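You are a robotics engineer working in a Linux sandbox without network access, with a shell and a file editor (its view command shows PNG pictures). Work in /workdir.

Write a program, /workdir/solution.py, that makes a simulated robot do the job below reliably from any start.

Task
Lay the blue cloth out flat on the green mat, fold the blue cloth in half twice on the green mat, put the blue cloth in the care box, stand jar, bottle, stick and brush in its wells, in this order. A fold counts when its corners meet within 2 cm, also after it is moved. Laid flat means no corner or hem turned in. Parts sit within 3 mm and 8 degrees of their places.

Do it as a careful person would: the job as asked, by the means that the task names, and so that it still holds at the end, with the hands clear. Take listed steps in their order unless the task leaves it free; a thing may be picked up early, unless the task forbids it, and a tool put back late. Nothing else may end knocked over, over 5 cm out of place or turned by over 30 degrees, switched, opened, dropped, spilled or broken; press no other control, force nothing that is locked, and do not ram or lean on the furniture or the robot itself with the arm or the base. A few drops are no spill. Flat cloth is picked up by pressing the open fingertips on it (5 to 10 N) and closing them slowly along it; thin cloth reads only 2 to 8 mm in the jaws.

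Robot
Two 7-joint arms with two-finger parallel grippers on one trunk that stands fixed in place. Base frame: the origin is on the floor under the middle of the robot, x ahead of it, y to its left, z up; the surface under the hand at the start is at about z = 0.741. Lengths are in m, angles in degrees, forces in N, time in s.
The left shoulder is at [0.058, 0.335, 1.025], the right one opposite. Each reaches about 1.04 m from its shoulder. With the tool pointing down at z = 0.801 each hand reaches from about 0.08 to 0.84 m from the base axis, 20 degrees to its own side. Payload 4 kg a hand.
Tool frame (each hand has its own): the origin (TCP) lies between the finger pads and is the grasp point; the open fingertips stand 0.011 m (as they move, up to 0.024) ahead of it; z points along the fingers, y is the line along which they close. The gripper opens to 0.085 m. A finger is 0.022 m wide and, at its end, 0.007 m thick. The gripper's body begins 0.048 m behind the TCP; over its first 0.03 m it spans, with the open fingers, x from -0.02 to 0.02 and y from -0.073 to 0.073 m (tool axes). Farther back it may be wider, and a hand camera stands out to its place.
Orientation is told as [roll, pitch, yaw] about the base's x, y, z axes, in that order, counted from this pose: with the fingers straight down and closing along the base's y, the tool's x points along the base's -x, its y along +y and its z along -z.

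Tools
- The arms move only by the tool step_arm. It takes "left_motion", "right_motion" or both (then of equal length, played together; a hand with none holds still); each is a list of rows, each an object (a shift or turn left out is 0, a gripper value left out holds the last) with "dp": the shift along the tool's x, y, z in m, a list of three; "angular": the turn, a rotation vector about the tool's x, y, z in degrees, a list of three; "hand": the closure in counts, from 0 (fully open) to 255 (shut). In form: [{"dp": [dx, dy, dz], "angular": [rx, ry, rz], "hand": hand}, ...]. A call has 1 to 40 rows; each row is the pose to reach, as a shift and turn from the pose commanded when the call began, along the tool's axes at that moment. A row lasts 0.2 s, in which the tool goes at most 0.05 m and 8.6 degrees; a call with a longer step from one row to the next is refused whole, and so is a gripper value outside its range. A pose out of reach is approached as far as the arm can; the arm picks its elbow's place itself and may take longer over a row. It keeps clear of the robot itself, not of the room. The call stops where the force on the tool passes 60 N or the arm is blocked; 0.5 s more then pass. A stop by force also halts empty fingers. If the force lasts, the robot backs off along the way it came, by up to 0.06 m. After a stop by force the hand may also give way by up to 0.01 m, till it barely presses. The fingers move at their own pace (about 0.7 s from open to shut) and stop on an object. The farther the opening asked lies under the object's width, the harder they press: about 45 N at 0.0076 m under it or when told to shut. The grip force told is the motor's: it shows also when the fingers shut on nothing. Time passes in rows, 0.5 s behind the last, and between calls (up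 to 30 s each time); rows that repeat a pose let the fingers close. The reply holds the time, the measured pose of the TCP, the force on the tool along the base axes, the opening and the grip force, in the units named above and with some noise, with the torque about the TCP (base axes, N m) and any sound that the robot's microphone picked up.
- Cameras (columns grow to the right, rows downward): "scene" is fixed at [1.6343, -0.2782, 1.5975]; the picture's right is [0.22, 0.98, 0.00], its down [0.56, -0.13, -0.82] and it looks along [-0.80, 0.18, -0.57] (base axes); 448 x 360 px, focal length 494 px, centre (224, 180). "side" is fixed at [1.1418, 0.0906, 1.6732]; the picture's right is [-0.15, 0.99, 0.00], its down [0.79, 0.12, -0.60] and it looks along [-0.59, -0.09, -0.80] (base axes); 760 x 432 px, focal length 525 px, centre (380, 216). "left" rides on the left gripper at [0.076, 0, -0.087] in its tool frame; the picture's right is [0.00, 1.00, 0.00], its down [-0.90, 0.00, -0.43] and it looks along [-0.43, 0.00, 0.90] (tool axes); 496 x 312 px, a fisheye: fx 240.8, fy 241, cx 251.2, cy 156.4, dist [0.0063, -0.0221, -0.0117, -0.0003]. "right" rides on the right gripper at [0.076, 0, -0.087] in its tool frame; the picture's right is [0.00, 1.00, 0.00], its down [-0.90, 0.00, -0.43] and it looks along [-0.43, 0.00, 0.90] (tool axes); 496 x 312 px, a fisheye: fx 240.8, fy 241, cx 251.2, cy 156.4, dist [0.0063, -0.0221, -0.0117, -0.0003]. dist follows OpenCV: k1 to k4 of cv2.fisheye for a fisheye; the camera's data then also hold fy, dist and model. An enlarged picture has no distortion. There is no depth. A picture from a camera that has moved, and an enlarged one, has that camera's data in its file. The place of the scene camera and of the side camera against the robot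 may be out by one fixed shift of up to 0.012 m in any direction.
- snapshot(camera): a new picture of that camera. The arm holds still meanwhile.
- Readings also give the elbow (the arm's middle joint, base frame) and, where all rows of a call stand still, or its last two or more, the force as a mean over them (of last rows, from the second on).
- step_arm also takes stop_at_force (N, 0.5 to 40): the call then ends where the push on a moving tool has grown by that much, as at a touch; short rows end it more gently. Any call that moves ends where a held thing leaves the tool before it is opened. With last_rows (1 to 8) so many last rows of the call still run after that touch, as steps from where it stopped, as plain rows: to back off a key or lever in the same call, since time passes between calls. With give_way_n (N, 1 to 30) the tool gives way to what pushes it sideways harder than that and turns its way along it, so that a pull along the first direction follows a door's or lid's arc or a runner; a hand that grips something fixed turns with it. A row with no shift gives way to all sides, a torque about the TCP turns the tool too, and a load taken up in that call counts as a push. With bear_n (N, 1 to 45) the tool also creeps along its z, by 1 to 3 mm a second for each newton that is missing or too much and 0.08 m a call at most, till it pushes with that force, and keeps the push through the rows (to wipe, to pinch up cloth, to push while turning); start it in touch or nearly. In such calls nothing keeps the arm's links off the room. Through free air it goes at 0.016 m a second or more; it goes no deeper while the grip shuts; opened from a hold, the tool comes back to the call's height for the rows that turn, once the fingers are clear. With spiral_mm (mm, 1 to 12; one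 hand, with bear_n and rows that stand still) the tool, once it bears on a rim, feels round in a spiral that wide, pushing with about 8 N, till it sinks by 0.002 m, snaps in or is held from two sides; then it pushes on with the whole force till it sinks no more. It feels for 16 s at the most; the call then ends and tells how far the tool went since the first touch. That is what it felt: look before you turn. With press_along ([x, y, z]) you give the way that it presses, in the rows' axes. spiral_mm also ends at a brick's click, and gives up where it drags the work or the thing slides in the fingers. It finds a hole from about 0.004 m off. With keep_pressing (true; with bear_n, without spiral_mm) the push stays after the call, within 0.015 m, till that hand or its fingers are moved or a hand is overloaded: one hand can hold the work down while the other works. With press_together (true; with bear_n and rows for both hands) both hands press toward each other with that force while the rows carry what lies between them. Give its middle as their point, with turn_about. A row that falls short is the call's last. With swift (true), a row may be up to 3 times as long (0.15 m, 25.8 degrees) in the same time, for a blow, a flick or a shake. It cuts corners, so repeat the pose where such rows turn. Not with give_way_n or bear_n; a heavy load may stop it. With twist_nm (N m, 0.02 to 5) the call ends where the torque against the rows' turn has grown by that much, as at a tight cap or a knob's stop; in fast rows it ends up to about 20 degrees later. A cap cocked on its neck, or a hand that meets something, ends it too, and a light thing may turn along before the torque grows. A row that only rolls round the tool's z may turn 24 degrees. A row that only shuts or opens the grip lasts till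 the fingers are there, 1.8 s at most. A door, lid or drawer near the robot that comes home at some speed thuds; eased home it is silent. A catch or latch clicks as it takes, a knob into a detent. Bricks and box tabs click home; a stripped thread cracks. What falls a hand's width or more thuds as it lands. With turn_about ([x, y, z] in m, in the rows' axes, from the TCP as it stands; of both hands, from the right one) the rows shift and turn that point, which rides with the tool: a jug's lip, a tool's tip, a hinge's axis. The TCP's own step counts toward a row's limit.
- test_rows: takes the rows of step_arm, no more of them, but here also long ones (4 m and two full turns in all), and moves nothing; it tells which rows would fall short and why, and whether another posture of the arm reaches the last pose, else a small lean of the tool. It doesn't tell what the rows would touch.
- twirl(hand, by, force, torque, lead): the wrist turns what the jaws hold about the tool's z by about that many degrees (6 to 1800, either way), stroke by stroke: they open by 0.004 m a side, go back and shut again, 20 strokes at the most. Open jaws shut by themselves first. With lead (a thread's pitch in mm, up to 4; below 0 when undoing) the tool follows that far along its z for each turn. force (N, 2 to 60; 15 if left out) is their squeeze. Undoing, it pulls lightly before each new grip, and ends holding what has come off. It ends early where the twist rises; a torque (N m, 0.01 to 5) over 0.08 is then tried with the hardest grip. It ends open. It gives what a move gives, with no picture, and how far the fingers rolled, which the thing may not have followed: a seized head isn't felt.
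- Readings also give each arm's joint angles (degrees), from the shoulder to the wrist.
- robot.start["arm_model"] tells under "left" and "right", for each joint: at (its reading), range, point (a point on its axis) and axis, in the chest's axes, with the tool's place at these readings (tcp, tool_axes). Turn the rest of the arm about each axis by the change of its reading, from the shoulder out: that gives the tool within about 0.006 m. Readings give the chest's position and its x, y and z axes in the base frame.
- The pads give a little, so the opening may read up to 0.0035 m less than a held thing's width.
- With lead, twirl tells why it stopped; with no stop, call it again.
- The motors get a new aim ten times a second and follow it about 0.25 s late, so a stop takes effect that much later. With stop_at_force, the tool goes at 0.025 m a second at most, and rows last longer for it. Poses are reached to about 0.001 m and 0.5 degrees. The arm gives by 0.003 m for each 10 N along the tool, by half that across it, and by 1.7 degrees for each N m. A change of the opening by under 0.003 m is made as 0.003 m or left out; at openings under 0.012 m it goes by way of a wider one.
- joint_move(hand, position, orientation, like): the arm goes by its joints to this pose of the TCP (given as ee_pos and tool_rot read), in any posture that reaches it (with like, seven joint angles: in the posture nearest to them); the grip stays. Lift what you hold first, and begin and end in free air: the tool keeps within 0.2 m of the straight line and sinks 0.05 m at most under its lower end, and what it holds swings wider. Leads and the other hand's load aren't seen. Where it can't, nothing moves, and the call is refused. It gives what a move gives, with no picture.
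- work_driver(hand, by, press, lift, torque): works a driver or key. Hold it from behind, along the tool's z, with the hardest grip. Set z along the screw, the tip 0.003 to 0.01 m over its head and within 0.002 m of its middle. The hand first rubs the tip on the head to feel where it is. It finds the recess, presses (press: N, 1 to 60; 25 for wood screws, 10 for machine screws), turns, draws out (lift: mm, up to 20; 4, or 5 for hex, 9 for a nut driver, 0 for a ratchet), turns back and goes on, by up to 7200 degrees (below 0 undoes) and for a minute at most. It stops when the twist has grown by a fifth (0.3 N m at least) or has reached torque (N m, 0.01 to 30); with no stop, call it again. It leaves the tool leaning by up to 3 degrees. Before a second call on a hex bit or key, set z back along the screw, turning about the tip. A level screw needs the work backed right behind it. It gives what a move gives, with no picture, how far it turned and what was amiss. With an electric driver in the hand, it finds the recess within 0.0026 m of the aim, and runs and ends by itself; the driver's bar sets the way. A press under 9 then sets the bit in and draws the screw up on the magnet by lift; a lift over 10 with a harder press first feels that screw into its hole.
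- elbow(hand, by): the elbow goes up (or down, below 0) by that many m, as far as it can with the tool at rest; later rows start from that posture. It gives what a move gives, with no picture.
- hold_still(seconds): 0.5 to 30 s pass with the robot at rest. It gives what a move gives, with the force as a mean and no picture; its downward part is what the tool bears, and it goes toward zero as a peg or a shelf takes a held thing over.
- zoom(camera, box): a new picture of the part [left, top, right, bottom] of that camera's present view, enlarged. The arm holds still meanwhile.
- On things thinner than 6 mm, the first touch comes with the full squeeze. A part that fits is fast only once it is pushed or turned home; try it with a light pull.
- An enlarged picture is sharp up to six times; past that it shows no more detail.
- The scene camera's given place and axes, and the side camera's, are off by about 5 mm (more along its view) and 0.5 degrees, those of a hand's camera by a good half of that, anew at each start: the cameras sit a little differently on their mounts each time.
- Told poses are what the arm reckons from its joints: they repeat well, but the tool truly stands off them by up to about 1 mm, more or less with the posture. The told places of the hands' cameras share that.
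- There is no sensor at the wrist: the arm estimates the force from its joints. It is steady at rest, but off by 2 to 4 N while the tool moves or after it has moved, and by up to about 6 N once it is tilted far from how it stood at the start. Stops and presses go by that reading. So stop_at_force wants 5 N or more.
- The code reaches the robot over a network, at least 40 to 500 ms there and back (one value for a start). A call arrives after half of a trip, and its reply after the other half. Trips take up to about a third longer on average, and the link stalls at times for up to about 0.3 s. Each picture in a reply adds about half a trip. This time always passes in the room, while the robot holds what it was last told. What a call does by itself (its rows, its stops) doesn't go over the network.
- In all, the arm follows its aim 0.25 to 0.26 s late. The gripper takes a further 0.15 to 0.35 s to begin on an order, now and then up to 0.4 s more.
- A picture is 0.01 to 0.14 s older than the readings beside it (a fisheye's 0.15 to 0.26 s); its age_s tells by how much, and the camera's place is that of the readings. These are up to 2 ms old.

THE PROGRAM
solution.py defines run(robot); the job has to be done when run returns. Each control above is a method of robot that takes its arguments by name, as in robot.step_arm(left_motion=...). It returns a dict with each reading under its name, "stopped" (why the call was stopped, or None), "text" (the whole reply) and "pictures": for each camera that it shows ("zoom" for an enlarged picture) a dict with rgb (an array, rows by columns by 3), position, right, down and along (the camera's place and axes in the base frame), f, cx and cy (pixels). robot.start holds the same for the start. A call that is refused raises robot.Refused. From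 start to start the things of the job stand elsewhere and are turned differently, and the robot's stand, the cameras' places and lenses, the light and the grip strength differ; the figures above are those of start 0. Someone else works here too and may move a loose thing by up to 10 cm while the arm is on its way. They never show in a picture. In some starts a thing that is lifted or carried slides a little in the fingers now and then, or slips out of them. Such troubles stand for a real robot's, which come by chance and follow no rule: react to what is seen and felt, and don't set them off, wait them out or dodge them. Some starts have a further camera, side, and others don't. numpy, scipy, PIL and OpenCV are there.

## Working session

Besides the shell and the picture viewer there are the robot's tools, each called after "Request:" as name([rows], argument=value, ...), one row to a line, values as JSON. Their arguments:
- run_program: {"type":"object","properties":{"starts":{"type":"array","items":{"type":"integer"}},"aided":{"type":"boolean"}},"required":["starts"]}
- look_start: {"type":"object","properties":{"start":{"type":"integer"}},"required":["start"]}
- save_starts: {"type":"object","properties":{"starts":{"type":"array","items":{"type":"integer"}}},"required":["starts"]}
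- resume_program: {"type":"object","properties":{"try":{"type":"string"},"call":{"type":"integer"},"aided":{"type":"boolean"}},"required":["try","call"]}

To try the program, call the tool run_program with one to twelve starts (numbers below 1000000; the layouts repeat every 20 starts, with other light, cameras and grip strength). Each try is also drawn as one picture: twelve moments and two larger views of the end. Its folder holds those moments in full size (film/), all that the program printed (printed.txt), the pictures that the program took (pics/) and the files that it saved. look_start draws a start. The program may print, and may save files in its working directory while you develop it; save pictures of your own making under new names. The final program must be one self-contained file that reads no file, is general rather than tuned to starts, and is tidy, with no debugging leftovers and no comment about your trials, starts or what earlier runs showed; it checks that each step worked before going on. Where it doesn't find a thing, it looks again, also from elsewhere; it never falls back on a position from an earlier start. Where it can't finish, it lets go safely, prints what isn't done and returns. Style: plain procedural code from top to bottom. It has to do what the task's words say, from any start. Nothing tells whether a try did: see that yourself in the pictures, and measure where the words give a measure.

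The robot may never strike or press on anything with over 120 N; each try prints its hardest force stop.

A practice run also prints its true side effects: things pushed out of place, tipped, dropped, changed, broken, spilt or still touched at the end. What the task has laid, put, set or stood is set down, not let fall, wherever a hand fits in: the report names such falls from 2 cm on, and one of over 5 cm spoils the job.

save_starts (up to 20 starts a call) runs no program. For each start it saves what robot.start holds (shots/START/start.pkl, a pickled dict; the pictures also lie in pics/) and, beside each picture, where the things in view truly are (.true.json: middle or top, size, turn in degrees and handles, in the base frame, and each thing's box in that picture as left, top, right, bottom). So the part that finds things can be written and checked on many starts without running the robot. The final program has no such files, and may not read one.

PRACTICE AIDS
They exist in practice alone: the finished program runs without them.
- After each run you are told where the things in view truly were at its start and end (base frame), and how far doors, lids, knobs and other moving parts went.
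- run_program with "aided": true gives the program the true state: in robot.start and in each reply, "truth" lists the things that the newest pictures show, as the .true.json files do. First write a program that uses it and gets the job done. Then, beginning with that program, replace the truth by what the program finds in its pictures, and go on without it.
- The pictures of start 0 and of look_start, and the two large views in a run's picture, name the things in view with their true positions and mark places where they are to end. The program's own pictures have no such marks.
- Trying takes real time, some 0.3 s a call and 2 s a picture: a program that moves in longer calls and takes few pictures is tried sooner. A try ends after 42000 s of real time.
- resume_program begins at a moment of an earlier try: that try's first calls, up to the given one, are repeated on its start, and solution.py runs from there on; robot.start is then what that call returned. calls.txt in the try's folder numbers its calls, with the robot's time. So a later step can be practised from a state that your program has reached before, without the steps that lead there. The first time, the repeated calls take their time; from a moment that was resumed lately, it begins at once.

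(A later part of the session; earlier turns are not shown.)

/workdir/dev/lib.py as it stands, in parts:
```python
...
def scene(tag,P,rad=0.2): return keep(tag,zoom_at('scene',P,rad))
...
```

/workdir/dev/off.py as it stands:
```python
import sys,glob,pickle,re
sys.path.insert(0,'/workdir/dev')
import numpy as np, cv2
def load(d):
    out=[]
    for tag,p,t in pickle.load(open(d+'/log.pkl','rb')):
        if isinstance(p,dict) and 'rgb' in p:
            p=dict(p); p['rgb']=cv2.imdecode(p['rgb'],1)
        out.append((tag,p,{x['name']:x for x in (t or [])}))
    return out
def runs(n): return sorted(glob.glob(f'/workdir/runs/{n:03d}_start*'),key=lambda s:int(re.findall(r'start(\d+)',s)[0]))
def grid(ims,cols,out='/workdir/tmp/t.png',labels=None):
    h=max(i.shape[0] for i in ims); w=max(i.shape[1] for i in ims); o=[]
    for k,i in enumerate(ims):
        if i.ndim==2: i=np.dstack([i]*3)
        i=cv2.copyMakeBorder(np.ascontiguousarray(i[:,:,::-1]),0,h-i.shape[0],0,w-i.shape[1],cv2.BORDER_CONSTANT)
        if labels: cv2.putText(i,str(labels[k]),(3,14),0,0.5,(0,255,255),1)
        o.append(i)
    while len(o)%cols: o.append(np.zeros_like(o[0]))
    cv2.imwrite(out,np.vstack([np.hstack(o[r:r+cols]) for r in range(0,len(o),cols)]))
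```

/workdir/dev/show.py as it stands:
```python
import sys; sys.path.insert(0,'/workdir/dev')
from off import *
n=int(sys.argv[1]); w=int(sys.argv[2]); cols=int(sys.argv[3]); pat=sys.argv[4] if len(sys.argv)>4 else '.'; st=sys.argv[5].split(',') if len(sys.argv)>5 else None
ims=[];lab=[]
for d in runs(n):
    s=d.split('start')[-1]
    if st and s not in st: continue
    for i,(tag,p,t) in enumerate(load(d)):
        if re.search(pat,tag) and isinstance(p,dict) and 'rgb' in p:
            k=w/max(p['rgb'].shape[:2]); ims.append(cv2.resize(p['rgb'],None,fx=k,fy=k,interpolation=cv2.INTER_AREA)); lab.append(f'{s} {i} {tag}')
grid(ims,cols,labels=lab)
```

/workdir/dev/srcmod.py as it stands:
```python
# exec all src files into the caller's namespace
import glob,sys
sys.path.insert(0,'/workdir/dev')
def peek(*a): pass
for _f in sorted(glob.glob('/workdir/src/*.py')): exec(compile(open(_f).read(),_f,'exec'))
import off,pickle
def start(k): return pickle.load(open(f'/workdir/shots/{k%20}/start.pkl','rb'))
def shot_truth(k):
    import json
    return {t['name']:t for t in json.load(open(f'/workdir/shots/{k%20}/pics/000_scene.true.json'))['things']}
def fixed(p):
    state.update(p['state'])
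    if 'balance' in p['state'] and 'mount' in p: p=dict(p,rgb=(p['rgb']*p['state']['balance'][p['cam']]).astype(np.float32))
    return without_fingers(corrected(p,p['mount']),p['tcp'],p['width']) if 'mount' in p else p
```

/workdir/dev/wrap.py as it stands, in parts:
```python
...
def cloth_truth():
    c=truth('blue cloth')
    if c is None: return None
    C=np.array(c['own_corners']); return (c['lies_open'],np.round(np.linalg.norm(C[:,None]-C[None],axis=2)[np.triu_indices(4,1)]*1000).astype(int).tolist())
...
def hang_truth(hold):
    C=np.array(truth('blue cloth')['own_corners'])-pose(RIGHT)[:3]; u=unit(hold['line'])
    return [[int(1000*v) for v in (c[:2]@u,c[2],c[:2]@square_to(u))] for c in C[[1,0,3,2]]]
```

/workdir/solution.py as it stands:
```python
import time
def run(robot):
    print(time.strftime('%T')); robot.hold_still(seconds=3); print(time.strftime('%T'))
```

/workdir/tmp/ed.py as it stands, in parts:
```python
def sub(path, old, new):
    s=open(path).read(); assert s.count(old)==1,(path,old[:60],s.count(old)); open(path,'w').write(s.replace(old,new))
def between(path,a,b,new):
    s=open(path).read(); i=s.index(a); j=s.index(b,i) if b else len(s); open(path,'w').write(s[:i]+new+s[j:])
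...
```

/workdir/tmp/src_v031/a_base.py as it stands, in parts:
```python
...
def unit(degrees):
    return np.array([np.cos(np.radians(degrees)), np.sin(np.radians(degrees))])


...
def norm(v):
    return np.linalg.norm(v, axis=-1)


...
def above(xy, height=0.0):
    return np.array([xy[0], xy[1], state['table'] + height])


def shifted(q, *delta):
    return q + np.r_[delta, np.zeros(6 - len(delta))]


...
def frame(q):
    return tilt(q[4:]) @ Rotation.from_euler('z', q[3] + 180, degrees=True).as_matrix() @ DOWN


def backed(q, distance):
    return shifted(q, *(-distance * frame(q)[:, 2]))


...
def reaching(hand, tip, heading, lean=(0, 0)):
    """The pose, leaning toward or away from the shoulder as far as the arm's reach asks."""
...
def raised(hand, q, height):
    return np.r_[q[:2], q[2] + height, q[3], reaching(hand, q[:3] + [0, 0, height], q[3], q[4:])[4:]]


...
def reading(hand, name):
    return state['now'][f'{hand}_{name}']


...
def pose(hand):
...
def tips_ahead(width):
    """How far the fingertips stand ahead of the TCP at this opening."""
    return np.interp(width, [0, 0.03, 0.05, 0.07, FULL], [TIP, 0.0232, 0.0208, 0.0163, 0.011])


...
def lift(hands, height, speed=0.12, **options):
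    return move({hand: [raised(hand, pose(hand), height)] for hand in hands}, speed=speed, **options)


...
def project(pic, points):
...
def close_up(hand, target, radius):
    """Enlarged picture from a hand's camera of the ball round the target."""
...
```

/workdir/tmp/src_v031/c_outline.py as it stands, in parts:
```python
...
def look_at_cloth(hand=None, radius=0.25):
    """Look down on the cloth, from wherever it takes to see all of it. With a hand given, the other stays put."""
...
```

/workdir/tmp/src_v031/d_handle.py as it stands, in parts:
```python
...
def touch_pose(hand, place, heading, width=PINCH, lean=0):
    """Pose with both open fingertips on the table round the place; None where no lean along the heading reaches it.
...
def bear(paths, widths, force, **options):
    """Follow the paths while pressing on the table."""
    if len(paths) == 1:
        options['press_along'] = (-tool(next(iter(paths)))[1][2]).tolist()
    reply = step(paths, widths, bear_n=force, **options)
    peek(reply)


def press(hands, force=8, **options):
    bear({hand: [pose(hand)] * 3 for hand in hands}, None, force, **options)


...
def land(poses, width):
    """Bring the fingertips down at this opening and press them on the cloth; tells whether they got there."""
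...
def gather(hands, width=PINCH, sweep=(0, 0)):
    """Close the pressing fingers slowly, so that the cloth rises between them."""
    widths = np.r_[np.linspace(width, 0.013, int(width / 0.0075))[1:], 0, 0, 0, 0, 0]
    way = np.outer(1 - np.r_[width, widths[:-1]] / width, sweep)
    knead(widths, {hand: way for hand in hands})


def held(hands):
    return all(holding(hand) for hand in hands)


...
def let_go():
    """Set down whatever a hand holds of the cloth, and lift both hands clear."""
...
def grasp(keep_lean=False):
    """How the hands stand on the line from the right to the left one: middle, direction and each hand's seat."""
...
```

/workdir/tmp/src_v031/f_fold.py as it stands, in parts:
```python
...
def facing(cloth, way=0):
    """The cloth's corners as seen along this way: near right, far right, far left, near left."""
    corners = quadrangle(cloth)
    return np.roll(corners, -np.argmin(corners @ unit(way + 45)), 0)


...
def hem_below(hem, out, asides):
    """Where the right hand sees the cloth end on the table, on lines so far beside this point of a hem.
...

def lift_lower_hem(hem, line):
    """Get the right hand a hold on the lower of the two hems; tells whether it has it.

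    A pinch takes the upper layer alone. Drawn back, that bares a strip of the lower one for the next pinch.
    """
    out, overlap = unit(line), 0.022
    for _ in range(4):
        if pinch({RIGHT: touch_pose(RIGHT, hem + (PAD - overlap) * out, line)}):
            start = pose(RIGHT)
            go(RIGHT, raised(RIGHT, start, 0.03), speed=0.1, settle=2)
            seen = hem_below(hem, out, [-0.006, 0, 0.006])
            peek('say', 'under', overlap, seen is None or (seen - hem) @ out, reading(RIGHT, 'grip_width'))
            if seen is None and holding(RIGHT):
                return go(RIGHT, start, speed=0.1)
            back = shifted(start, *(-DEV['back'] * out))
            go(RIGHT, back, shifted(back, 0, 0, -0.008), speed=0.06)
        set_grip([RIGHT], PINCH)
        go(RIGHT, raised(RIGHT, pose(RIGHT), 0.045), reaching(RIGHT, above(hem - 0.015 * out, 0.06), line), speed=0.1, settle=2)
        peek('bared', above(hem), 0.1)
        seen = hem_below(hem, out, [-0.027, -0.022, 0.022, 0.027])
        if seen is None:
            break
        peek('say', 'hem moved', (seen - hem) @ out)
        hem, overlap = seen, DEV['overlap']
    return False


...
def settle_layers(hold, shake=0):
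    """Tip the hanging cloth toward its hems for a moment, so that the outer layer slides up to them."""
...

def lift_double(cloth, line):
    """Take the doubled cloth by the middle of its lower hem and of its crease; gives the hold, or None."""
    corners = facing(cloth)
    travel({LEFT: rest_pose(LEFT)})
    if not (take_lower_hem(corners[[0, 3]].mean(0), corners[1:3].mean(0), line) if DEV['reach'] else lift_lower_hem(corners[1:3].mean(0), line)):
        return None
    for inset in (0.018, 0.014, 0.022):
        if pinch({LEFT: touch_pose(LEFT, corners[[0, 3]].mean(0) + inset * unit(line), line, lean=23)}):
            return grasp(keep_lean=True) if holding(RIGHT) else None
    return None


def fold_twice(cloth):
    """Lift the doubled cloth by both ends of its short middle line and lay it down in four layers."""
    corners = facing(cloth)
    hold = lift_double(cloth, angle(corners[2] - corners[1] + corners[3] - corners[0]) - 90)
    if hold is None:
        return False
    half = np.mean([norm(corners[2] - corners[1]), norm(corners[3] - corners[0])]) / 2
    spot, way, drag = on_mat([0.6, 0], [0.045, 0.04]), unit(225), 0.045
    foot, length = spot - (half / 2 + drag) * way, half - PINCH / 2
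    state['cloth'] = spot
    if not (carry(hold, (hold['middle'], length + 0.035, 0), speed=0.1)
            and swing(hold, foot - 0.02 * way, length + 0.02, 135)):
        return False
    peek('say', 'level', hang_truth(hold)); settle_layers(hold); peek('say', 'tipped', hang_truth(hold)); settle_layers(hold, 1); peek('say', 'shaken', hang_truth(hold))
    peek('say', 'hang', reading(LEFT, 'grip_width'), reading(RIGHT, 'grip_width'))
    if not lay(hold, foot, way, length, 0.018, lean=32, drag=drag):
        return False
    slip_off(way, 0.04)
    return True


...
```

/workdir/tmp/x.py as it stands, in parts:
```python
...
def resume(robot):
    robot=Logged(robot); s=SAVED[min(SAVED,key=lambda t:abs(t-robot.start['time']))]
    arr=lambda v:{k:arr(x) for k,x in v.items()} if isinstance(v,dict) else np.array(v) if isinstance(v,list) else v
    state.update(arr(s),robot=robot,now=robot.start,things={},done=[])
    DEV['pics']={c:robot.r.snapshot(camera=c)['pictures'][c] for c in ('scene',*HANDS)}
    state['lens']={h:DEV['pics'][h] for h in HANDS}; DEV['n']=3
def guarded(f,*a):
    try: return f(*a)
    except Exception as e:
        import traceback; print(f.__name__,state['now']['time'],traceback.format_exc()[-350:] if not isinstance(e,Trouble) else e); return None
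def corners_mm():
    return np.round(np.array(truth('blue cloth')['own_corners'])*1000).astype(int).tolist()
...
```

View /workdir/tmp/t.png

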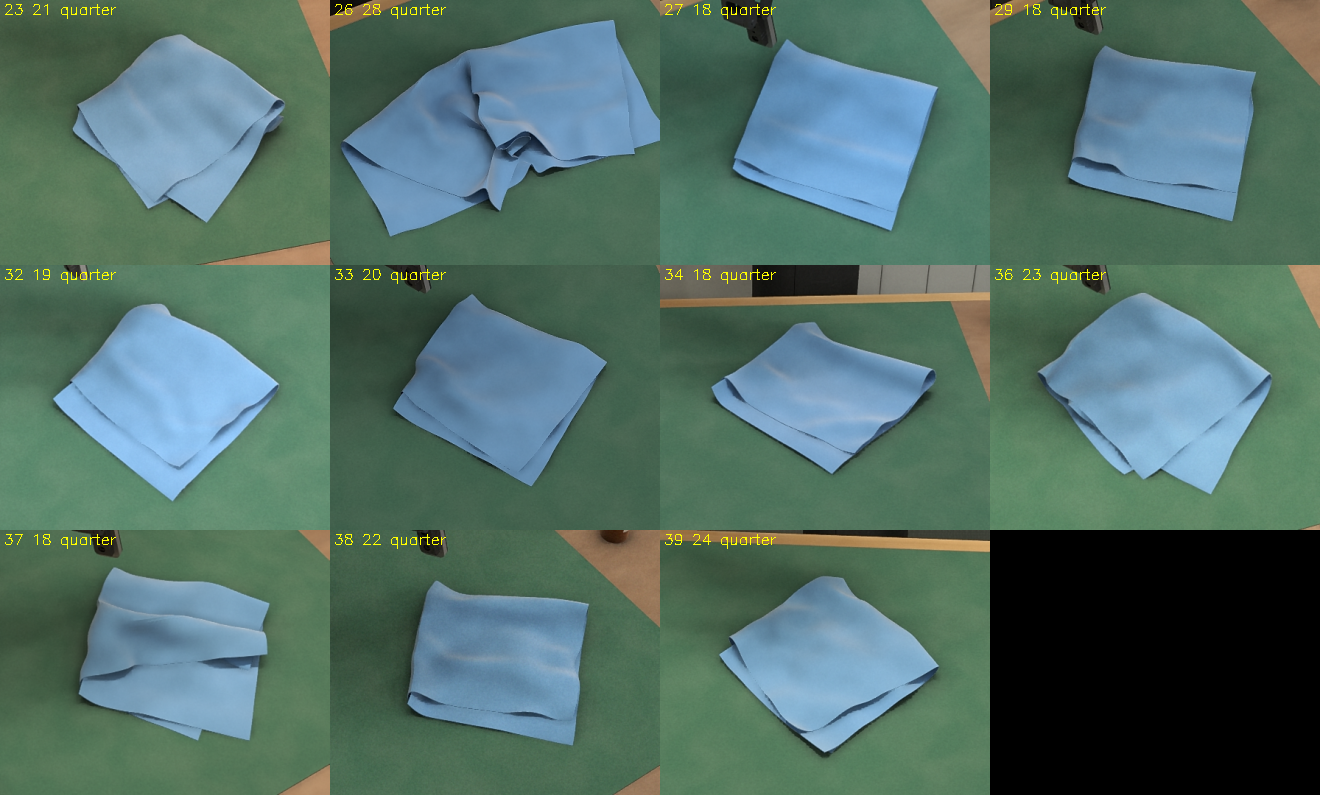

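```bash
cd /workdir; cut -c1-600 dev/saved.py | head -3; head -3 runs/032_start24/calls.txt runs/033_start23/calls.txt | cut -c1-200; python3 - <<'E'
import json,glob
for k in range(20):
    T=json.load(open(glob.glob(f'/workdir/shots/{k}/pics/*scene.true.json')[0]))['things']
    print(k,[t['top'][:2] for t in T if t['name']=='green mat'],end='; ')
E
for r in 032_start24 033_start23; do grep -c . runs/$r/calls.txt; cat runs/$r/printed.txt | tail -5; done; ls dev; grep -n "" runs/031_start24/notes.txt | tail -12 | cut -c1-200
```

```text
SAVED={135.8: {'table': 0.740188, 'chest': [-0.0002, 0.0, 1.0252], 'mount': {'left': [-0.000552, 0.003583, -0.002206, 0.004246, -0.004139, -0.002623], 'right': [-0.002542, -0.002981, 0.000356, -0.002328, 0.000802, -0.00114]}, 'balance': {'left': [0.988506, 0.992, 1.010204], 'right': [0.977273, 1.033333, 1.076087]}, 'mat': [0.609997, -0.050137], 'mat size': 0.209469, 'cloth': [0.58, -0.08]}, 138.0: {'table': 0.739842, 'chest': [0.0001, -0.0, 1.0247], 'mount': {'left': [0.000175, -0.000723, 0.002748, 0.002184, -0.004292, 0.003748], 'right': [0.000197, -0.000356, -0.005388, 0.002529, -0.000809, -
def resume(robot):
    robot=Logged(robot); s=SAVED[min(SAVED,key=lambda t:abs(t-robot.start['time']))]
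==> runs/032_start24/calls.txt <==
1 1.6 s elbow
2 5.7 s hold_still

==> runs/033_start23/calls.txt <==
1 2.6 s step_arm
2 6.2 s hold_still
0 [[0.61, 0.0]]; 1 [[0.61, 0.05]]; 2 [[0.56, -0.1]]; 3 [[0.56, -0.05]]; 4 [[0.61, -0.1]]; 5 [[0.51, -0.1]]; 6 [[0.56, -0.1]]; 7 [[0.61, -0.05]]; 8 [[0.51, -0.15]]; 9 [[0.61, -0.15]]; 10 [[0.71, -0.1]]; 11 [[0.56, -0.05]]; 12 [[0.61, 0.0]]; 13 [[0.61, 0.0]]; 14 [[0.66, -0.1]]; 15 [[0.51, 0.0]]; 16 [[0.51, -0.05]]; 17 [[0.51, 0.0]]; 18 [[0.56, -0.1]]; 19 [[0.66, 0.0]]; 2
02:44:37
02:44:44
2
02:45:46
02:45:53
e1.py
e10.py
e11.py
e12.py
e13.py
e14.py
e2.py
e3.py
e4.py
e5.py
e6.py
e7.py
e8.py
e9.py
fake.py
lib.py
mk.sh
mkres.py
off.py
plans.py
s1.py
saved.py
show.py
srcmod.py
u1.py
u2.py
u3.py
u4.py
u5.py
u6.py
u7.py
u8.py
u9.py
wrap.py
x1.py
x2.py
4:51.0 hem [0.6474, 0.0982] [0.7344, -0.1706] 1.0 neat True 0
5:72.9 pinch ('l', 0.0024, 5.9) ('r', 0.0016, 36.6)
6:76.2 taut -0.0024 0.2831 [0.2, 1.2, 0.3] 0.0024 0.0016
7:96.2 cloth (0.83, [254, 412, 313, 307, 395, 263]) sides [252, 313, 272, 315] gaps [3, 1, 2, 9] slack 62
8:96.2 hem [0.4747, 0.0741] [0.4627, -0.2132] -1.0 neat True 0
9:118.6 pinch ('l', 0.0024, 6.2) ('r', 0.002, 36.3)
10:121.7 taut -0.0064 0.2872 [-0.1, -1.0, 0.6] 0.0024 0.002
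11:146.2 cloth (1.0, [315, 446, 318, 309, 441, 312]) sides [314, 318, 317, 311] gaps [6, 3, 2, 5] slack 9
12:164.3 pinch ('l', 0.002, 36.9) ('r', 0.0024, 4.7)
13:180.0 cloth (0.5, [10, 319, 319, 310, 310, 1]) sides [157, 319, 159, 318] gaps [1, 2, 2, 4] slack 165
14:197.2 pinch ('l', 0.0, 29.9)
15:213.9 cloth (0.5, [10, 319, 319, 310, 310, 1]) sides [319, 157, 319, 159] gaps [5, 1, 2, 1] slack 165
```

```bash
cd /workdir; for s in 23 37 24 34 38; do echo == $s; grep -E "cloth \(0\.(49|5)" runs/031_start$s/notes.txt | head -1 | cut -c1-150; grep -n "fold_twice\|lift_double" runs/031_start$s/steps.txt | head -1 | cut -c1-60; done; grep -B3 -A2 -m1 " 14[6-9]\.[0-9] s" runs/031_start23/calls.txt | cut -c1-100; grep -B3 -A2 -m1 " 18[0-2]\.[0-9] s" runs/031_start24/calls.txt | cut -c1-100; cat dev/mk.sh; cat tmp/ed.py
```

```text
== 23
144.0 cloth (0.5, [12, 320, 319, 310, 309, 3]) sides [157, 317, 159, 318] gaps [2, 2, 2, 2] slack 163
54:65 145.2 step_arm fold_twice/lift_double L[0.4804, 0.4199
== 37
143.8 cloth (0.53, [8, 321, 319, 313, 311, 2]) sides [321, 157, 318, 158] gaps [3, 3, 2, 3] slack 168
54:65 146.2 elbow lift_double/raise_elbows L[0.4795, 0.4214,
== 24
180.0 cloth (0.5, [10, 319, 319, 310, 310, 1]) sides [157, 319, 159, 318] gaps [1, 2, 2, 4] slack 165
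56:67 182.0 step_arm fold_twice/lift_double L[0.48, 0.4193, 
== 34
== 38
173.5 cloth (0.52, [10, 322, 317, 312, 307, 5]) sides [155, 321, 162, 323] gaps [3, 8, 2, 5] slack 175
71:85 174.8 step_arm fold_twice/lift_double L[0.48, 0.4194, 
63 144.0 s step_arm
64 144.1 s zoom
65 145.2 s step_arm
66 147.1 s step_arm
67 148.3 s step_arm
68 149.5 s step_arm
62 172.2 s step_arm
63 173.8 s step_arm
64 176.2 s step_arm
65 180.0 s step_arm
66 180.4 s zoom
67 182.0 s step_arm
#!/bin/bash
# dev/mk.sh devfile : practice build
cd /workdir; cat src/*.py dev/wrap.py $1 > solution.py; python3 -m py_compile solution.py && wc -l solution.py; date
def sub(path, old, new):
    s=open(path).read(); assert s.count(old)==1,(path,old[:60],s.count(old)); open(path,'w').write(s.replace(old,new))
def between(path,a,b,new):
    s=open(path).read(); i=s.index(a); j=s.index(b,i) if b else len(s); open(path,'w').write(s[:i]+new+s[j:])
A,B,C,D,E,F,G,H,I=['/workdir/src/'+n+'.py' for n in 'a_base b_survey c_outline d_handle e_spread f_fold g_discs h_box i_things'.split()]; W='/workdir/dev/wrap.py'
```

```bash
cd /workdir; python3 dev/mkres.py 31:23:64 31:37:64 31:24:66; cat > tmp/e1.py <<'E'
exec(open('/workdir/tmp/ed.py').read())
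between(F,'def lift_lower_hem','def fold_twice','''def lift_double(cloth, line):
    """Take the doubled cloth by the middle of its hems and of its crease; gives the hold, or None.

    A pinch takes the upper layer alone. So that is first slid back a little, and the fingers then come down
    aslant, with only their outer edges on the bared strip of the lower one.
    """
    corners = facing(cloth, line)
    out, crease, hem = unit(line), corners[[0, 3]].mean(0), corners[1:3].mean(0)
    pin = touch_pose(LEFT, crease + 0.018 * out, line, lean=DEV['pin'])
    if not land({LEFT: pin, RIGHT: touch_pose(RIGHT, hem - (PAD + 0.002) * out, line)}, PINCH):
        return None
    start = pose(RIGHT)
    bear({LEFT: [pose(LEFT)] * 5, RIGHT: [shifted(start, *(-min(k / 3, 1) * DEV['back'] * out)) for k in range(1, 6)]}, None, DEV['force'])
    go(RIGHT, raised(RIGHT, pose(RIGHT), 0.02), reaching(RIGHT, above(hem - 0.015 * out, 0.05), line, -DEV['heel'] * out), speed=0.1, settle=2)
    peek('bared', above(hem), 0.1)
    seen = hem_below(hem, out, [-0.027, -0.022, 0.022, 0.027])
    peek('say', 'hem moved', (seen - hem) @ out)
    heel = touch_pose(RIGHT, seen - (DEV['overlap'] + PAD * np.cos(np.radians(DEV['heel']))) * out, line, lean=-DEV['heel'])
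    if not land({RIGHT: heel}, PINCH):
        return None
    peek('heel', above(hem), 0.05); DEV['tag'] = 'heel'; close_up(RIGHT, above(hem), 0.05)
    gather([RIGHT])
    press([LEFT])
    gather([LEFT])
    lift(HANDS, 0.03, settle=2)
    seen = hem_below(hem, out, [-0.006, 0, 0.006])
    peek('say', 'under', heel[4:], seen is None or (seen - hem) @ out, reading(LEFT, 'grip_width'), reading(RIGHT, 'grip_width'))
    peek('lifted', above(hem), 0.1)
    return grasp(keep_lean=True) if seen is None and held(HANDS) else None


''')
sub(F,"    peek('say', 'level', hang_truth(hold)); settle_layers(hold); peek('say', 'tipped', hang_truth(hold)); settle_layers(hold, 1); peek('say', 'shaken', hang_truth(hold))\n","    peek('say', 'level', hang_truth(hold)); peek('hang', above(foot, 0.08), 0.13)\n")
E
python3 tmp/e1.py; cat > dev/x3.py <<'E'
def run(robot):
    resume(robot); DEV.update(pin=28,back=0.02,force=5,heel=20,overlap=0.003)
    c=look_at_cloth(None,0.21); ok=guarded(fold_twice,c); let_go(); c=look_at_cloth(None,0.15); peek('quarter',above(state['cloth']),0.13); print(ok,cloth_truth(),corners_mm()); print(open('notes.txt').read())
E
cat dev/saved.py dev/x3.py > tmp/x.py; bash dev/mk.sh tmp/x.py; python3 - <<'E'
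import sys; sys.path.insert(0,'/workdir/dev')
from srcmod import *
state.update(table=0.74,chest=np.array([0,0,1.025]))
hem=np.array([0.6,-0.08]); out=unit(0)
for lean in (23,28,33):
    P={LEFT:touch_pose(LEFT,hem-0.14*out,0,lean=lean),RIGHT:touch_pose(RIGHT,hem-0.035*out,0)}
    l,r=(backed(P[h],TIP)[:3]+BULK[:,:3]@frame(P[h]).T for h in HANDS)
    print(lean,(norm(l[:,None]-r)-BULK[:,3]-BULK[:,3:]).min(),P[LEFT],touch_pose(RIGHT,hem,0,lean=-20))
E
```

```text
1631 solution.py
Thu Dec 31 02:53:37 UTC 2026
23 -0.006990562780383083 [ 4.60781462e-01 -8.00000000e-02  7.42457033e-01  7.10542736e-15
  2.30000000e+01  0.00000000e+00] [ 5.99315960e-01 -8.00000000e-02  7.41882836e-01  7.10542736e-15
 -2.00000000e+01  0.00000000e+00]
28 0.004203873479898826 [ 4.60938943e-01 -8.00000000e-02  7.43398292e-01  7.10542736e-15
  2.80000000e+01  0.00000000e+00] [ 5.99315960e-01 -8.00000000e-02  7.41882836e-01  7.10542736e-15
 -2.00000000e+01  0.00000000e+00]
33 0.01567760163914904 [ 4.61089278e-01 -8.00000000e-02  7.44313688e-01  7.10542736e-15
  3.30000000e+01  0.00000000e+00] [ 5.99315960e-01 -8.00000000e-02  7.41882836e-01  7.10542736e-15
 -2.00000000e+01  0.00000000e+00]
```

Request:
resume_program(try="031_start23", call=64, aided=true)

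```text
start 23: the program ran to its end; ended at 189 s after 33 calls; force stops 0; side effects: none; picture: runs/034_start23/film.png
truly, at the start (base frame, m): blue cloth middle [0.662, 0.196, 0.76], its own corners [[0.535, 0.237, 0.743], [0.641, 0.211, 0.741], [0.783, 0.225, 0.741], [0.626, 0.105, 0.742]], 28% lying open; green mat top [0.56, -0.05, 0.741], turned -90.0 degrees; care box top [0.565, -0.395, 0.746], turned -90.0 degrees; polish jar middle [0.419, 0.383, 0.763], turned 174.0 degrees; dip bottle middle [0.533, 0.378, 0.777], turned 17.0 degrees; rouge stick middle [0.445, 0.229, 0.769], turned 25.0 degrees; dusting brush middle [0.377, 0.237, 0.777], turned -53.0 degrees; walnut care box middle [0.53, -0.395, 0.755], turned -90.0 degrees
truly, at the end (base frame, m): blue cloth middle [0.521, -0.085, 0.746], its own corners [[0.599, 0.052, 0.743], [0.592, 0.044, 0.748], [0.593, -0.221, 0.746], [0.597, -0.223, 0.742]], 44% lying open; green mat top [0.56, -0.05, 0.741], turned -90.0 degrees; care box top [0.565, -0.395, 0.746], turned -90.0 degrees; polish jar middle [0.419, 0.383, 0.763], turned 174.0 degrees; dip bottle middle [0.533, 0.378, 0.777], turned 17.0 degrees; rouge stick middle [0.445, 0.229, 0.769], turned 25.0 degrees; dusting brush middle [0.377, 0.237, 0.777], turned -53.0 degrees; walnut care box middle [0.53, -0.395, 0.755], turned -90.0 degrees
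False (0.44, [12, 273, 275, 265, 267, 6]) [[599, 52, 743], [592, 44, 748], [593, -221, 746], [597, -223, 742]]
157.4 hem moved -0.002
179.5 under [-19.9986, 0.2361] -0.029 0.0027 0.0039
```

```bash
cd /workdir; cut -c1-150 runs/034_start23/steps.txt; python3 dev/show.py 34 330 4 'bared|under|heel|lifted'
```

```text
4 145.8 step_arm run/look_at_cloth L[0.4805, 0.4206, 1.0238] 0.085 R[0.4724, -0.1105, 1.0362] 0.0846 e-0.326 j[-11, 18, 2, 6, 15, -28] None [[0.597, 0
6 149.2 step_arm lift_double/land L[0.4456, -0.0857, 0.8085] 0.0398 R[0.5821, -0.3359, 0.964] 0.0398 e-0.3719 j[64, 43, 7, -9, 34, -14] None [[0.597, 
7 151.3 step_arm lift_double/land L[0.4458, -0.0841, 0.8093] 0.0398 R[0.5829, -0.0851, 0.8056] 0.0398 e-0.2329 j[64, 43, 7, 18, 51, -13] None [[0.597,
8 152.5 step_arm lift_double/land L[0.442, -0.0846, 0.7699] 0.0398 R[0.5824, -0.0861, 0.7681] 0.0398 e-0.228 j[68, 48, 12, 18, 54, -13] None [[0.597, 
9 153.7 step_arm press/bear L[0.4451, -0.0859, 0.7667] 0.0406 R[0.5822, -0.0857, 0.7663] 0.0402 e-0.228 j[68, 48, 12, 18, 54, -12] None [[0.597, 0.075
10 155.3 step_arm lift_double/bear L[0.445, -0.0857, 0.7668] 0.0402 R[0.5623, -0.086, 0.7658] 0.0402 e-0.227 j[68, 48, 12, 19, 52, -12] None [[0.597, 
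11 157.4 step_arm fold_twice/lift_double L[0.4449, -0.0856, 0.7668] 0.0402 R[0.5888, -0.0857, 0.8105] 0.0398 e-0.225 j[68, 48, 12, 17, 66, -13] None [
14 158.7 step_arm lift_double/land L[0.4449, -0.0856, 0.7668] 0.0402 R[0.5866, -0.0854, 0.8099] 0.0398 e-0.225 j[68, 48, 12, 17, 66, -13] None [[0.597
15 159.8 step_arm lift_double/land L[0.445, -0.0856, 0.7668] 0.0402 R[0.5885, -0.0865, 0.7702] 0.0398 e-0.2211 j[68, 48, 12, 17, 69, -12] None [[0.597
16 161.0 step_arm press/bear L[0.4449, -0.0856, 0.7668] 0.0402 R[0.5885, -0.0862, 0.7671] 0.0402 e-0.22 j[68, 48, 12, 17, 69, -12] None [[0.597, 0.075
19 168.7 step_arm knead/bear L[0.4449, -0.0856, 0.7668] 0.0402 R[0.5896, -0.087, 0.7688] 0.0043 e-0.22 j[68, 48, 12, 17, 69, -12] None [[0.611, 0.053,
20 169.9 step_arm press/bear L[0.445, -0.0858, 0.7667] 0.0402 R[0.5896, -0.087, 0.7688] 0.0043 e-0.22 j[68, 48, 12, 17, 69, -12] None [[0.611, 0.053, 
21 177.9 step_arm knead/bear L[0.4468, -0.0852, 0.7686] 0.0039 R[0.5896, -0.087, 0.7688] 0.0043 e-0.22 j[68, 48, 12, 17, 69, -12] None [[0.599, 0.057,
22 179.5 step_arm lift_double/lift L[0.4457, -0.0849, 0.7941] 0.0027 R[0.5884, -0.0863, 0.7959] 0.0039 e-0.2209 j[66, 45, 10, 17, 67, -12] None [[0.59
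25 181.0 step_arm run/let_go L[0.4448, -0.0846, 0.7728] 0.0027 R[0.588, -0.0862, 0.7738] 0.0039 e-0.221 j[67, 47, 11, 17, 68, -12] None [[0.599, 0.052
26 182.4 step_arm let_go/set_grip L[0.4448, -0.0846, 0.7728] 0.0296 R[0.588, -0.0863, 0.7738] 0.03 e-0.221 j[67, 47, 11, 17, 68, -12] None [[0.599, 0.
27 183.8 step_arm let_go/lift L[0.4454, -0.0843, 0.8427] 0.0296 R[0.5887, -0.0856, 0.8445] 0.03 e-0.2239 j[64, 40, 6, 17, 64, -12] None [[0.599, 0.052
28 186.9 step_arm run/look_at_cloth L[0.4809, 0.4197, 1.0234] 0.085 R[0.4692, -0.1115, 0.9225] 0.085 e-0.2989 j[-9, 18, 4, 14, 22, -19] None [[0.599, 
31 188.7 step_arm run/look_at_cloth L[0.4794, 0.4199, 1.0239] 0.085 R[0.4718, -0.1102, 0.9528] 0.085 e-0.3049 j[-9, 18, 4, 13, 20, -20] None [[0.599, 
```

View /workdir/tmp/t.png

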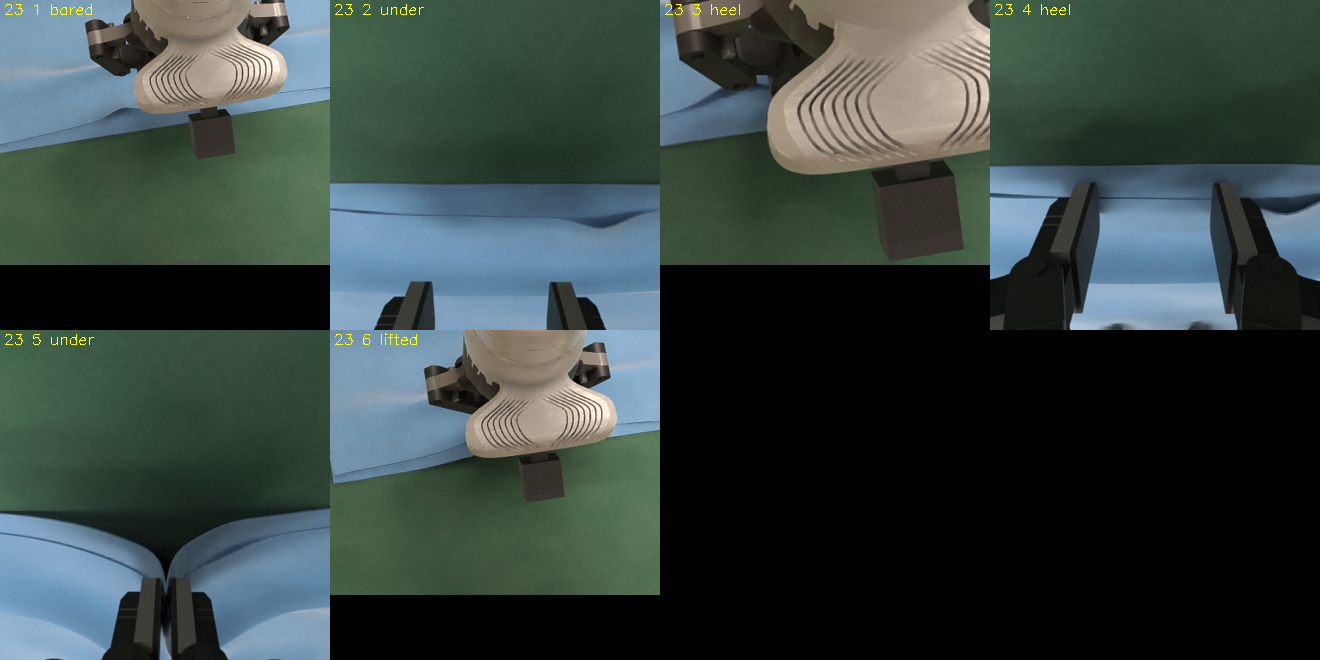

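```bash
cd /workdir; python3 - <<'E'
exec(open('/workdir/tmp/ed.py').read())
sub(F,"    return grasp(keep_lean=True) if seen is None and held(HANDS) else None","    return grasp(keep_lean=True) if (seen is None or (seen - hem) @ out < -0.016) and held(HANDS) else None")
E
cat > dev/x3.py <<'E'
def run(robot):
    resume(robot); DEV.update(pin=28,back=0.015,force=5,heel=20,overlap=0.002)
    c=look_at_cloth(None,0.21); ok=guarded(fold_twice,c); let_go(); c=look_at_cloth(None,0.15); peek('quarter',above(state['cloth']),0.13); print(ok,cloth_truth(),corners_mm()); print(open('notes.txt').read())
E
cat dev/saved.py dev/x3.py > tmp/x.py; bash dev/mk.sh tmp/x.py
```

```text
1631 solution.py
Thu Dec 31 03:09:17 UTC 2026
```

Request:
resume_program(try="031_start23", call=64, aided=true)

```text
start 23: the program ran to its end; ended at 202 s after 33 calls; force stops 0; side effects: none; picture: runs/035_start23/film.png
truly, at the start (base frame, m): blue cloth middle [0.662, 0.196, 0.76], its own corners [[0.535, 0.237, 0.743], [0.641, 0.211, 0.741], [0.783, 0.225, 0.741], [0.626, 0.105, 0.742]], 28% lying open; green mat top [0.56, -0.05, 0.741], turned -90.0 degrees; care box top [0.565, -0.395, 0.746], turned -90.0 degrees; polish jar middle [0.419, 0.383, 0.763], turned 174.0 degrees; dip bottle middle [0.533, 0.378, 0.777], turned 17.0 degrees; rouge stick middle [0.445, 0.229, 0.769], turned 25.0 degrees; dusting brush middle [0.377, 0.237, 0.777], turned -53.0 degrees; walnut care box middle [0.53, -0.395, 0.755], turned -90.0 degrees
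truly, at the end (base frame, m): blue cloth middle [0.608, -0.004, 0.744], its own corners [[0.718, -0.004, 0.744], [0.707, -0.005, 0.75], [0.71, -0.008, 0.742], [0.715, -0.005, 0.743]], 26% lying open; green mat top [0.56, -0.05, 0.741], turned -90.0 degrees; care box top [0.565, -0.395, 0.746], turned -90.0 degrees; polish jar middle [0.419, 0.383, 0.763], turned 174.0 degrees; dip bottle middle [0.533, 0.378, 0.777], turned 17.0 degrees; rouge stick middle [0.445, 0.229, 0.769], turned 25.0 degrees; dusting brush middle [0.377, 0.237, 0.777], turned -53.0 degrees; walnut care box middle [0.53, -0.395, 0.755], turned -90.0 degrees
True (0.26, [13, 9, 3, 9, 11, 6]) [[718, -4, 744], [707, -5, 750], [710, -8, 742], [715, -5, 743]]
157.4 hem moved -0.002
185.7 under [-19.9985, 0.241] True 0.0035 0.0035
191.8 level [[-8, -138, -19], [-18, -148, -15], [-14, -149, 2], [-6, -147, 2]]
191.8 hang 0.0035 0.0035
```

```bash
cd /workdir; python3 dev/show.py 35 330 4 'under|heel|hang|quarter'
```

```text
(no output)
```

View /workdir/tmp/t.png

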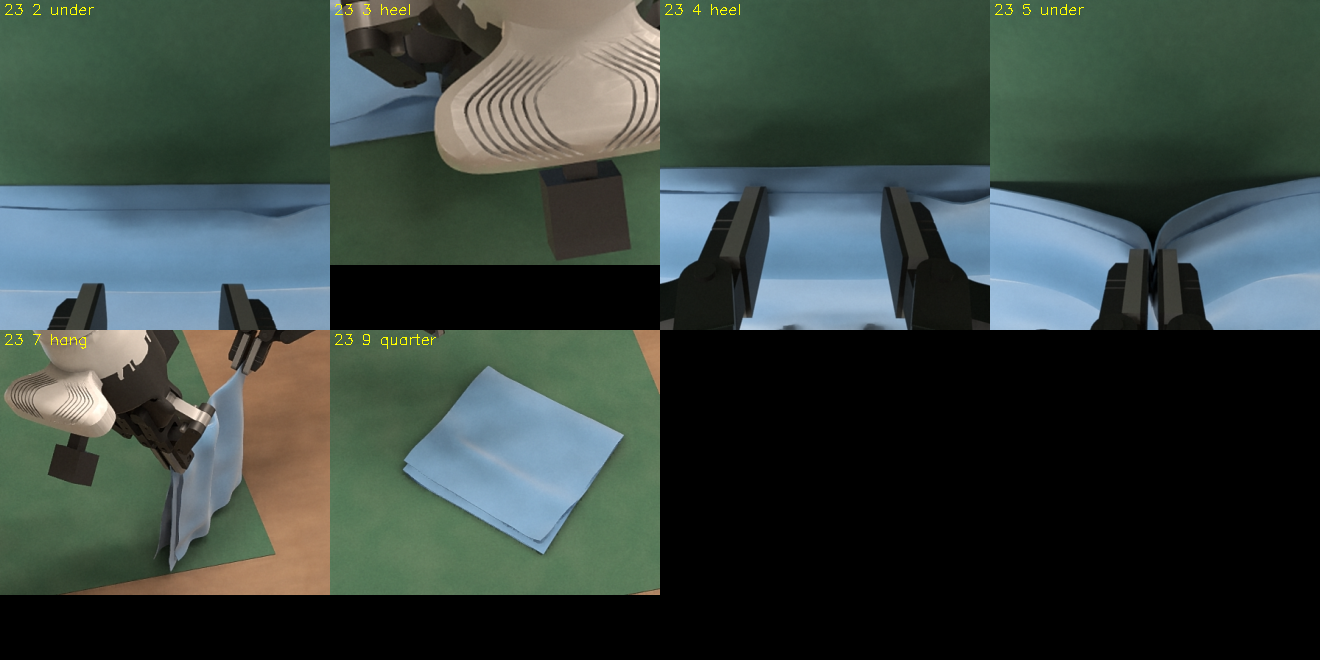

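```bash
cd /workdir; cp -r src tmp/src_v035; python3 - <<'E'
import glob,collections,numpy as np
D=collections.defaultdict(list)
for d in glob.glob('/workdir/runs/031_start*')+glob.glob('/workdir/runs/035_start*'):
    prev=None
    for l in open(d+'/steps.txt'):
        w=l.split(); t=float(w[1])
        if prev is not None: D[w[3]].append(t-prev)
        prev=t
for k,v in sorted(D.items(),key=lambda kv:-sum(kv[1]))[:16]: print(k,len(v),round(sum(v)/13,1),np.round(np.percentile(v,[0,25,50,75,100]),1))
E
grep knead runs/035_start23/steps.txt | cut -c1-140; grep -h "left the tool\|held thing" runs/031_start*/steps.txt | cut -c1-260 | head; cat src/h_box.py; python3 - <<'E'
import sys; sys.path.insert(0,'/workdir/dev')
from srcmod import *
for tag,p,T in off.load('/workdir/runs/035_start23'):
    if tag=='heel' and p['cam']=='right':
        state.update(p['state']); q=fixed(p); tcp,ax=p['tcp'],p['axes']
        for x in (0.011,0.008):
          for s in (-1,1):
            pt=tcp+ax@[x,s*0.02,tips_ahead(0.04)]; print(pt,project(q,pt)*330/p['rgb'].shape[0])
E
```

```text
knead/bear 85 44.2 [ 2.2  4.6  8.   8.4 13.5]
pinch/land 122 21.5 [1.2 1.3 1.8 3.4 4.5]
lay/carry 45 15.1 [3.1 3.6 4.7 4.8 5.1]
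spread_cloth/look_at_cloth 58 14.6 [2.5 3.  3.3 3.6 4.1]
press/bear 114 11.6 [1.1 1.2 1.3 1.4 2. ]
shake_out/carry 45 11.3 [1.6 1.8 3.8 4.  4.5]
run/survey_mat 31 7.8 [2.6 2.8 3.1 3.6 4.7]
shake_out/swing 31 7.0 [2.7 2.8 2.9 3.  3.6]
fold_twice/settle_layers 30 6.6 [2.  2.3 2.8 3.2 4.2]
look_at_cloth/raise_elbows 29 6.5 [1.2 2.3 2.9 3.7 5.2]
pinch/lift 61 6.4 [1.  1.1 1.3 1.6 1.9]
let_go/lift 50 6.0 [1.1 1.4 1.5 1.6 2.2]
cloth_part/look_at_cloth 27 5.8 [1.4 2.3 2.8 3.4 3.8]
slide/bear 12 5.3 [4.7 5.6 5.7 6.1 6.7]
cloth_part/survey_box 24 5.0 [2.  2.4 2.7 3.  3.5]
stretch_out/land 22 4.7 [1.2 1.7 2.8 3.6 4.5]
19 169.8 step_arm knead/bear L[0.4434, -0.0856, 0.7667] 0.0402 R[0.5891, -0.0855, 0.769] 0.0035 e-0.2199 j[67, 48, 11, 17, 69, -11] None [[0
21 184.1 step_arm knead/bear L[0.4454, -0.0861, 0.7681] 0.0039 R[0.5891, -0.0855, 0.769] 0.0035 e-0.2199 j[67, 48, 11, 17, 69, -11] None [[0
60 136.7 step_arm stretch_out/lift L[0.4158, -0.2186, 0.7994] 0.0173 R[0.6757, -0.2262, 0.8075] 0.018 e-0.2969 j[75, 57, 28, 6, 69, -10] stopped in row 4 (left hand): the held thing left  [[0.429, 0.073, 0.742], [0.735, 0.058, 0.742], [0.733, -0.256, 0.742], [
58 128.9 step_arm smooth/stretch_out L[0.6623, 0.0712, 0.7658] 0.0187 R[0.4564, 0.0608, 0.7858] 0.0168 e0.0009 j[25, 72, 17, 78, 53, 48] stopped in row 3 (right hand): the held thing left [[0.399, 0.08, 0.744], [0.707, 0.086, 0.742], [0.723, -0.214, 0.742], [0
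62 135.0 step_arm stretch_out/lift L[0.7339, 0.0765, 0.8014] 0.0173 R[0.4751, 0.0609, 0.8012] 0.0168 e-0.005 j[22, 70, 17, 76, 53, 49] stopped in row 3 (left hand): the held thing left  [[0.462, 0.089, 0.747], [0.777, 0.079, 0.741], [0.729, -0.23, 0.742], [0.4
73 156.1 step_arm stretch_out/lift L[0.482, 0.0992, 0.7991] 0.0168 R[0.4469, -0.1448, 0.809] 0.0168 e-0.307 j[-7, 48, -42, 7, 34, -14] stopped in row 4 (left hand): the held thing left  [[0.472, 0.119, 0.744], [0.754, 0.071, 0.742], [0.727, -0.24, 0.742], [0.4
39 89.8 step_arm let_go/lift L[0.4544, 0.1144, 0.8043] 0.0493 R[0.4525, -0.1731, 0.8073] 0.0495 e-0.1631 j[57, 36, 32, 48, 33, 30] stopped in row 3 (left hand): the held thing left  [[0.545, 0.092, 0.744], [0.511, 0.181, 0.741], [0.679, -0.066, 0.742], [0.414,
72 177.0 step_arm let_go/lift L[0.4529, 0.1148, 0.805] 0.0495 R[0.4523, -0.173, 0.8063] 0.0495 e-0.163 j[59, 36, 35, 48, 33, 30] stopped in row 3 (left hand): the held thing left  [[0.426, 0.128, 0.75], [0.727, 0.12, 0.742], [0.732, -0.19, 0.742], [0.431, -0.1
47 99.6 step_arm pinch/lift L[0.4361, -0.0111, 0.7819] 0.0029 R[0.4547, -0.2443, 0.7849] 0.0 e-0.141 j[52, 45, 16, 43, 42, 45] stopped in row 2 (right hand): the held thing left [[0.615, 0.052, 0.75], [0.671, -0.199, 0.745], [0.44, -0.256, 0.742], [0.412, -0.0
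57 126.6 step_arm smooth/stretch_out L[0.6288, 0.1072, 0.7678] 0.018 R[0.4219, 0.0871, 0.791] 0.0177 e-0.048 j[27, 68, 27, 69, 46, 24] stopped in row 3 (right hand): the held thing left [[0.363, 0.11, 0.742], [0.679, 0.121, 0.742], [0.703, -0.163, 0.742], [0.4
61 133.0 step_arm stretch_out/lift L[0.7155, 0.117, 0.8009] 0.0177 R[0.4707, 0.0928, 0.8043] 0.0177 e-0.0501 j[22, 69, 26, 65, 48, 24] stopped in row 4 (left hand): the held thing left  [[0.462, 0.156, 0.742], [0.763, 0.117, 0.742], [0.704, -0.179, 0.747], [0.
61 152.6 step_arm smooth/stretch_out L[0.5083, -0.1408, 0.7646] 0.0191 R[0.7375, -0.1502, 0.7981] 0.0179 e-0.2383 j[59, 57, 16, 14, 69, 6] stopped in row 3 (right hand): the held thing left [[0.447, 0.121, 0.742], [0.746, 0.14, 0.747], [0.794, -0.162, 0.742], 

# ---------------------------------------------------------------- the box

def look_round(hint, attempt):
    """Picture of a part of the table, and its middle: first the one round the hint, then others, then all askew."""
    patches = [state['mat'] + [ahead, aside] for ahead in (-0.04, 0.2) for aside in (-0.33, 0, 0.33)]
    patch = sorted(patches, key=lambda place: norm(place - hint))[attempt % len(patches)]
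    hand, other = HANDS if patch[1] > state['mat'][1] - 0.1 else HANDS[::-1]
    heading = bearing(hand, patch) + SIGN[hand] * 50 * (attempt // len(patches))
    travel({hand: look_pose(hand, above(patch), 0.42, heading), other: rest_pose(other)}, settle=1)
    return close_up(hand, above(patch), 0.27), patch


def note_wells(pic, centre, half):
    """Take down where the picture shows the wells, if it shows their whole row."""
    wells = {name: find_well(pic, name, centre, half) for name in WELLS}
    if any(place is None for place in wells.values()):
        return False
    gaps = np.diff(list(wells.values()), axis=0)
    if np.abs(norm(gaps) - 0.05).max() > 0.015 or norm(gaps.sum(0)) < 0.99 * norm(gaps).sum():
        return False
    state['wells'] = wells
    return True


def compartment():
    """The middle of the cloth's compartment, and the direction in which it lies from the wells."""
    first, last = state['wells']['jar'], state['wells']['brush']
    row = along(first - last)
    return (first + last) / 2 + 0.006 * row - 0.14 * square_to(row), -square_to(row)


def ground(place):
    """Height of what a thing would rest on at this place: the table, the wells' block or the stowed cloth."""
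    middle, out = compartment()
    ahead, aside = (place - middle) @ out, (place - middle) @ square_to(out)
    if abs(aside) > 0.107 or not -0.18 < ahead < 0.107:
        return 0.0
    return WELL_TOP if ahead < -0.103 else BOX_FLOOR + 0.008


def refine_mount(views):
    """Correct the right camera's mount and the table's height till the wells of all these views coincide."""
    seen = []
    for pic in views:
        for k, (name, place) in enumerate(state['wells'].items()):
            place = find_well(pic, name, place, 0.03)
            if place is not None:
                place = centred(pic, place, WELLS[name], WELL_TOP)
                seen.append((pic, k, WELLS[name], rim_rays(pic, place, WELLS[name], WELL_TOP)))
    if len(seen) < 9:
        return False
    spread = np.r_[[0.002] * 3, [0.004] * 3, 0.002, 0.0003]

    def misfit(x):
        parts = [x[:8] / spread]
        for pic, k, radius, rays in seen:
            rays = Rotation.from_rotvec(pic['axes'] @ x[3:6]).apply(rays)
            points = fall_on(pic['position'] + pic['axes'] @ x[:3], rays, state['table'] + WELL_TOP + x[6])
            parts.append(0.4 * np.arcsinh((norm(points - x[8 + 2 * k:10 + 2 * k]) - radius - x[7]) / 0.0002))
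        return np.concatenate(parts)

    x = least_squares(misfit, np.r_[np.zeros(8), np.ravel(list(state['wells'].values()))], x_scale=0.001).x
    peek('say', 'refined', len(seen), x[:8], float(np.median(np.abs(misfit(x)))), x[8:] - np.tile(state['mat'], 4))
    state['mount'][RIGHT] = state['mount'][RIGHT] + x[:6]
    state['table'] += x[6]
    state['wells'] = dict(zip(WELLS, x[8:].reshape(-1, 2)))
    return True


def survey_box():
    """Find the box and look at its wells from three sides."""
    for attempt in range(12):
        if note_wells(*look_round(state['mat'] - [0, 0.3], attempt), 0.25):
            middle, views = state['wells']['bottle'], []
            for heading in (90, 10, -70):
                travel({RIGHT: reaching(RIGHT, above(middle, 0.085), heading)}, grip={RIGHT: FULL}, settle=2, height=0.085)
                views.append(close_up(RIGHT, above(middle, WELL_TOP), 0.3))
            if any(note_wells(pic, middle, 0.2) for pic in views) and refine_mount(views):
                return
    raise Trouble('the box was not found')
[ 0.59078478 -0.06613247  0.74328948] [107.22304462 180.38942749]
[ 0.59006509 -0.10612579  0.74342052] [227.18537896 180.41323154]
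[ 0.58796982 -0.06607842  0.74432537] [107.80742751 188.08354493]
[ 0.58725013 -0.10607174  0.74445641] [226.58506126 188.09802523]
```

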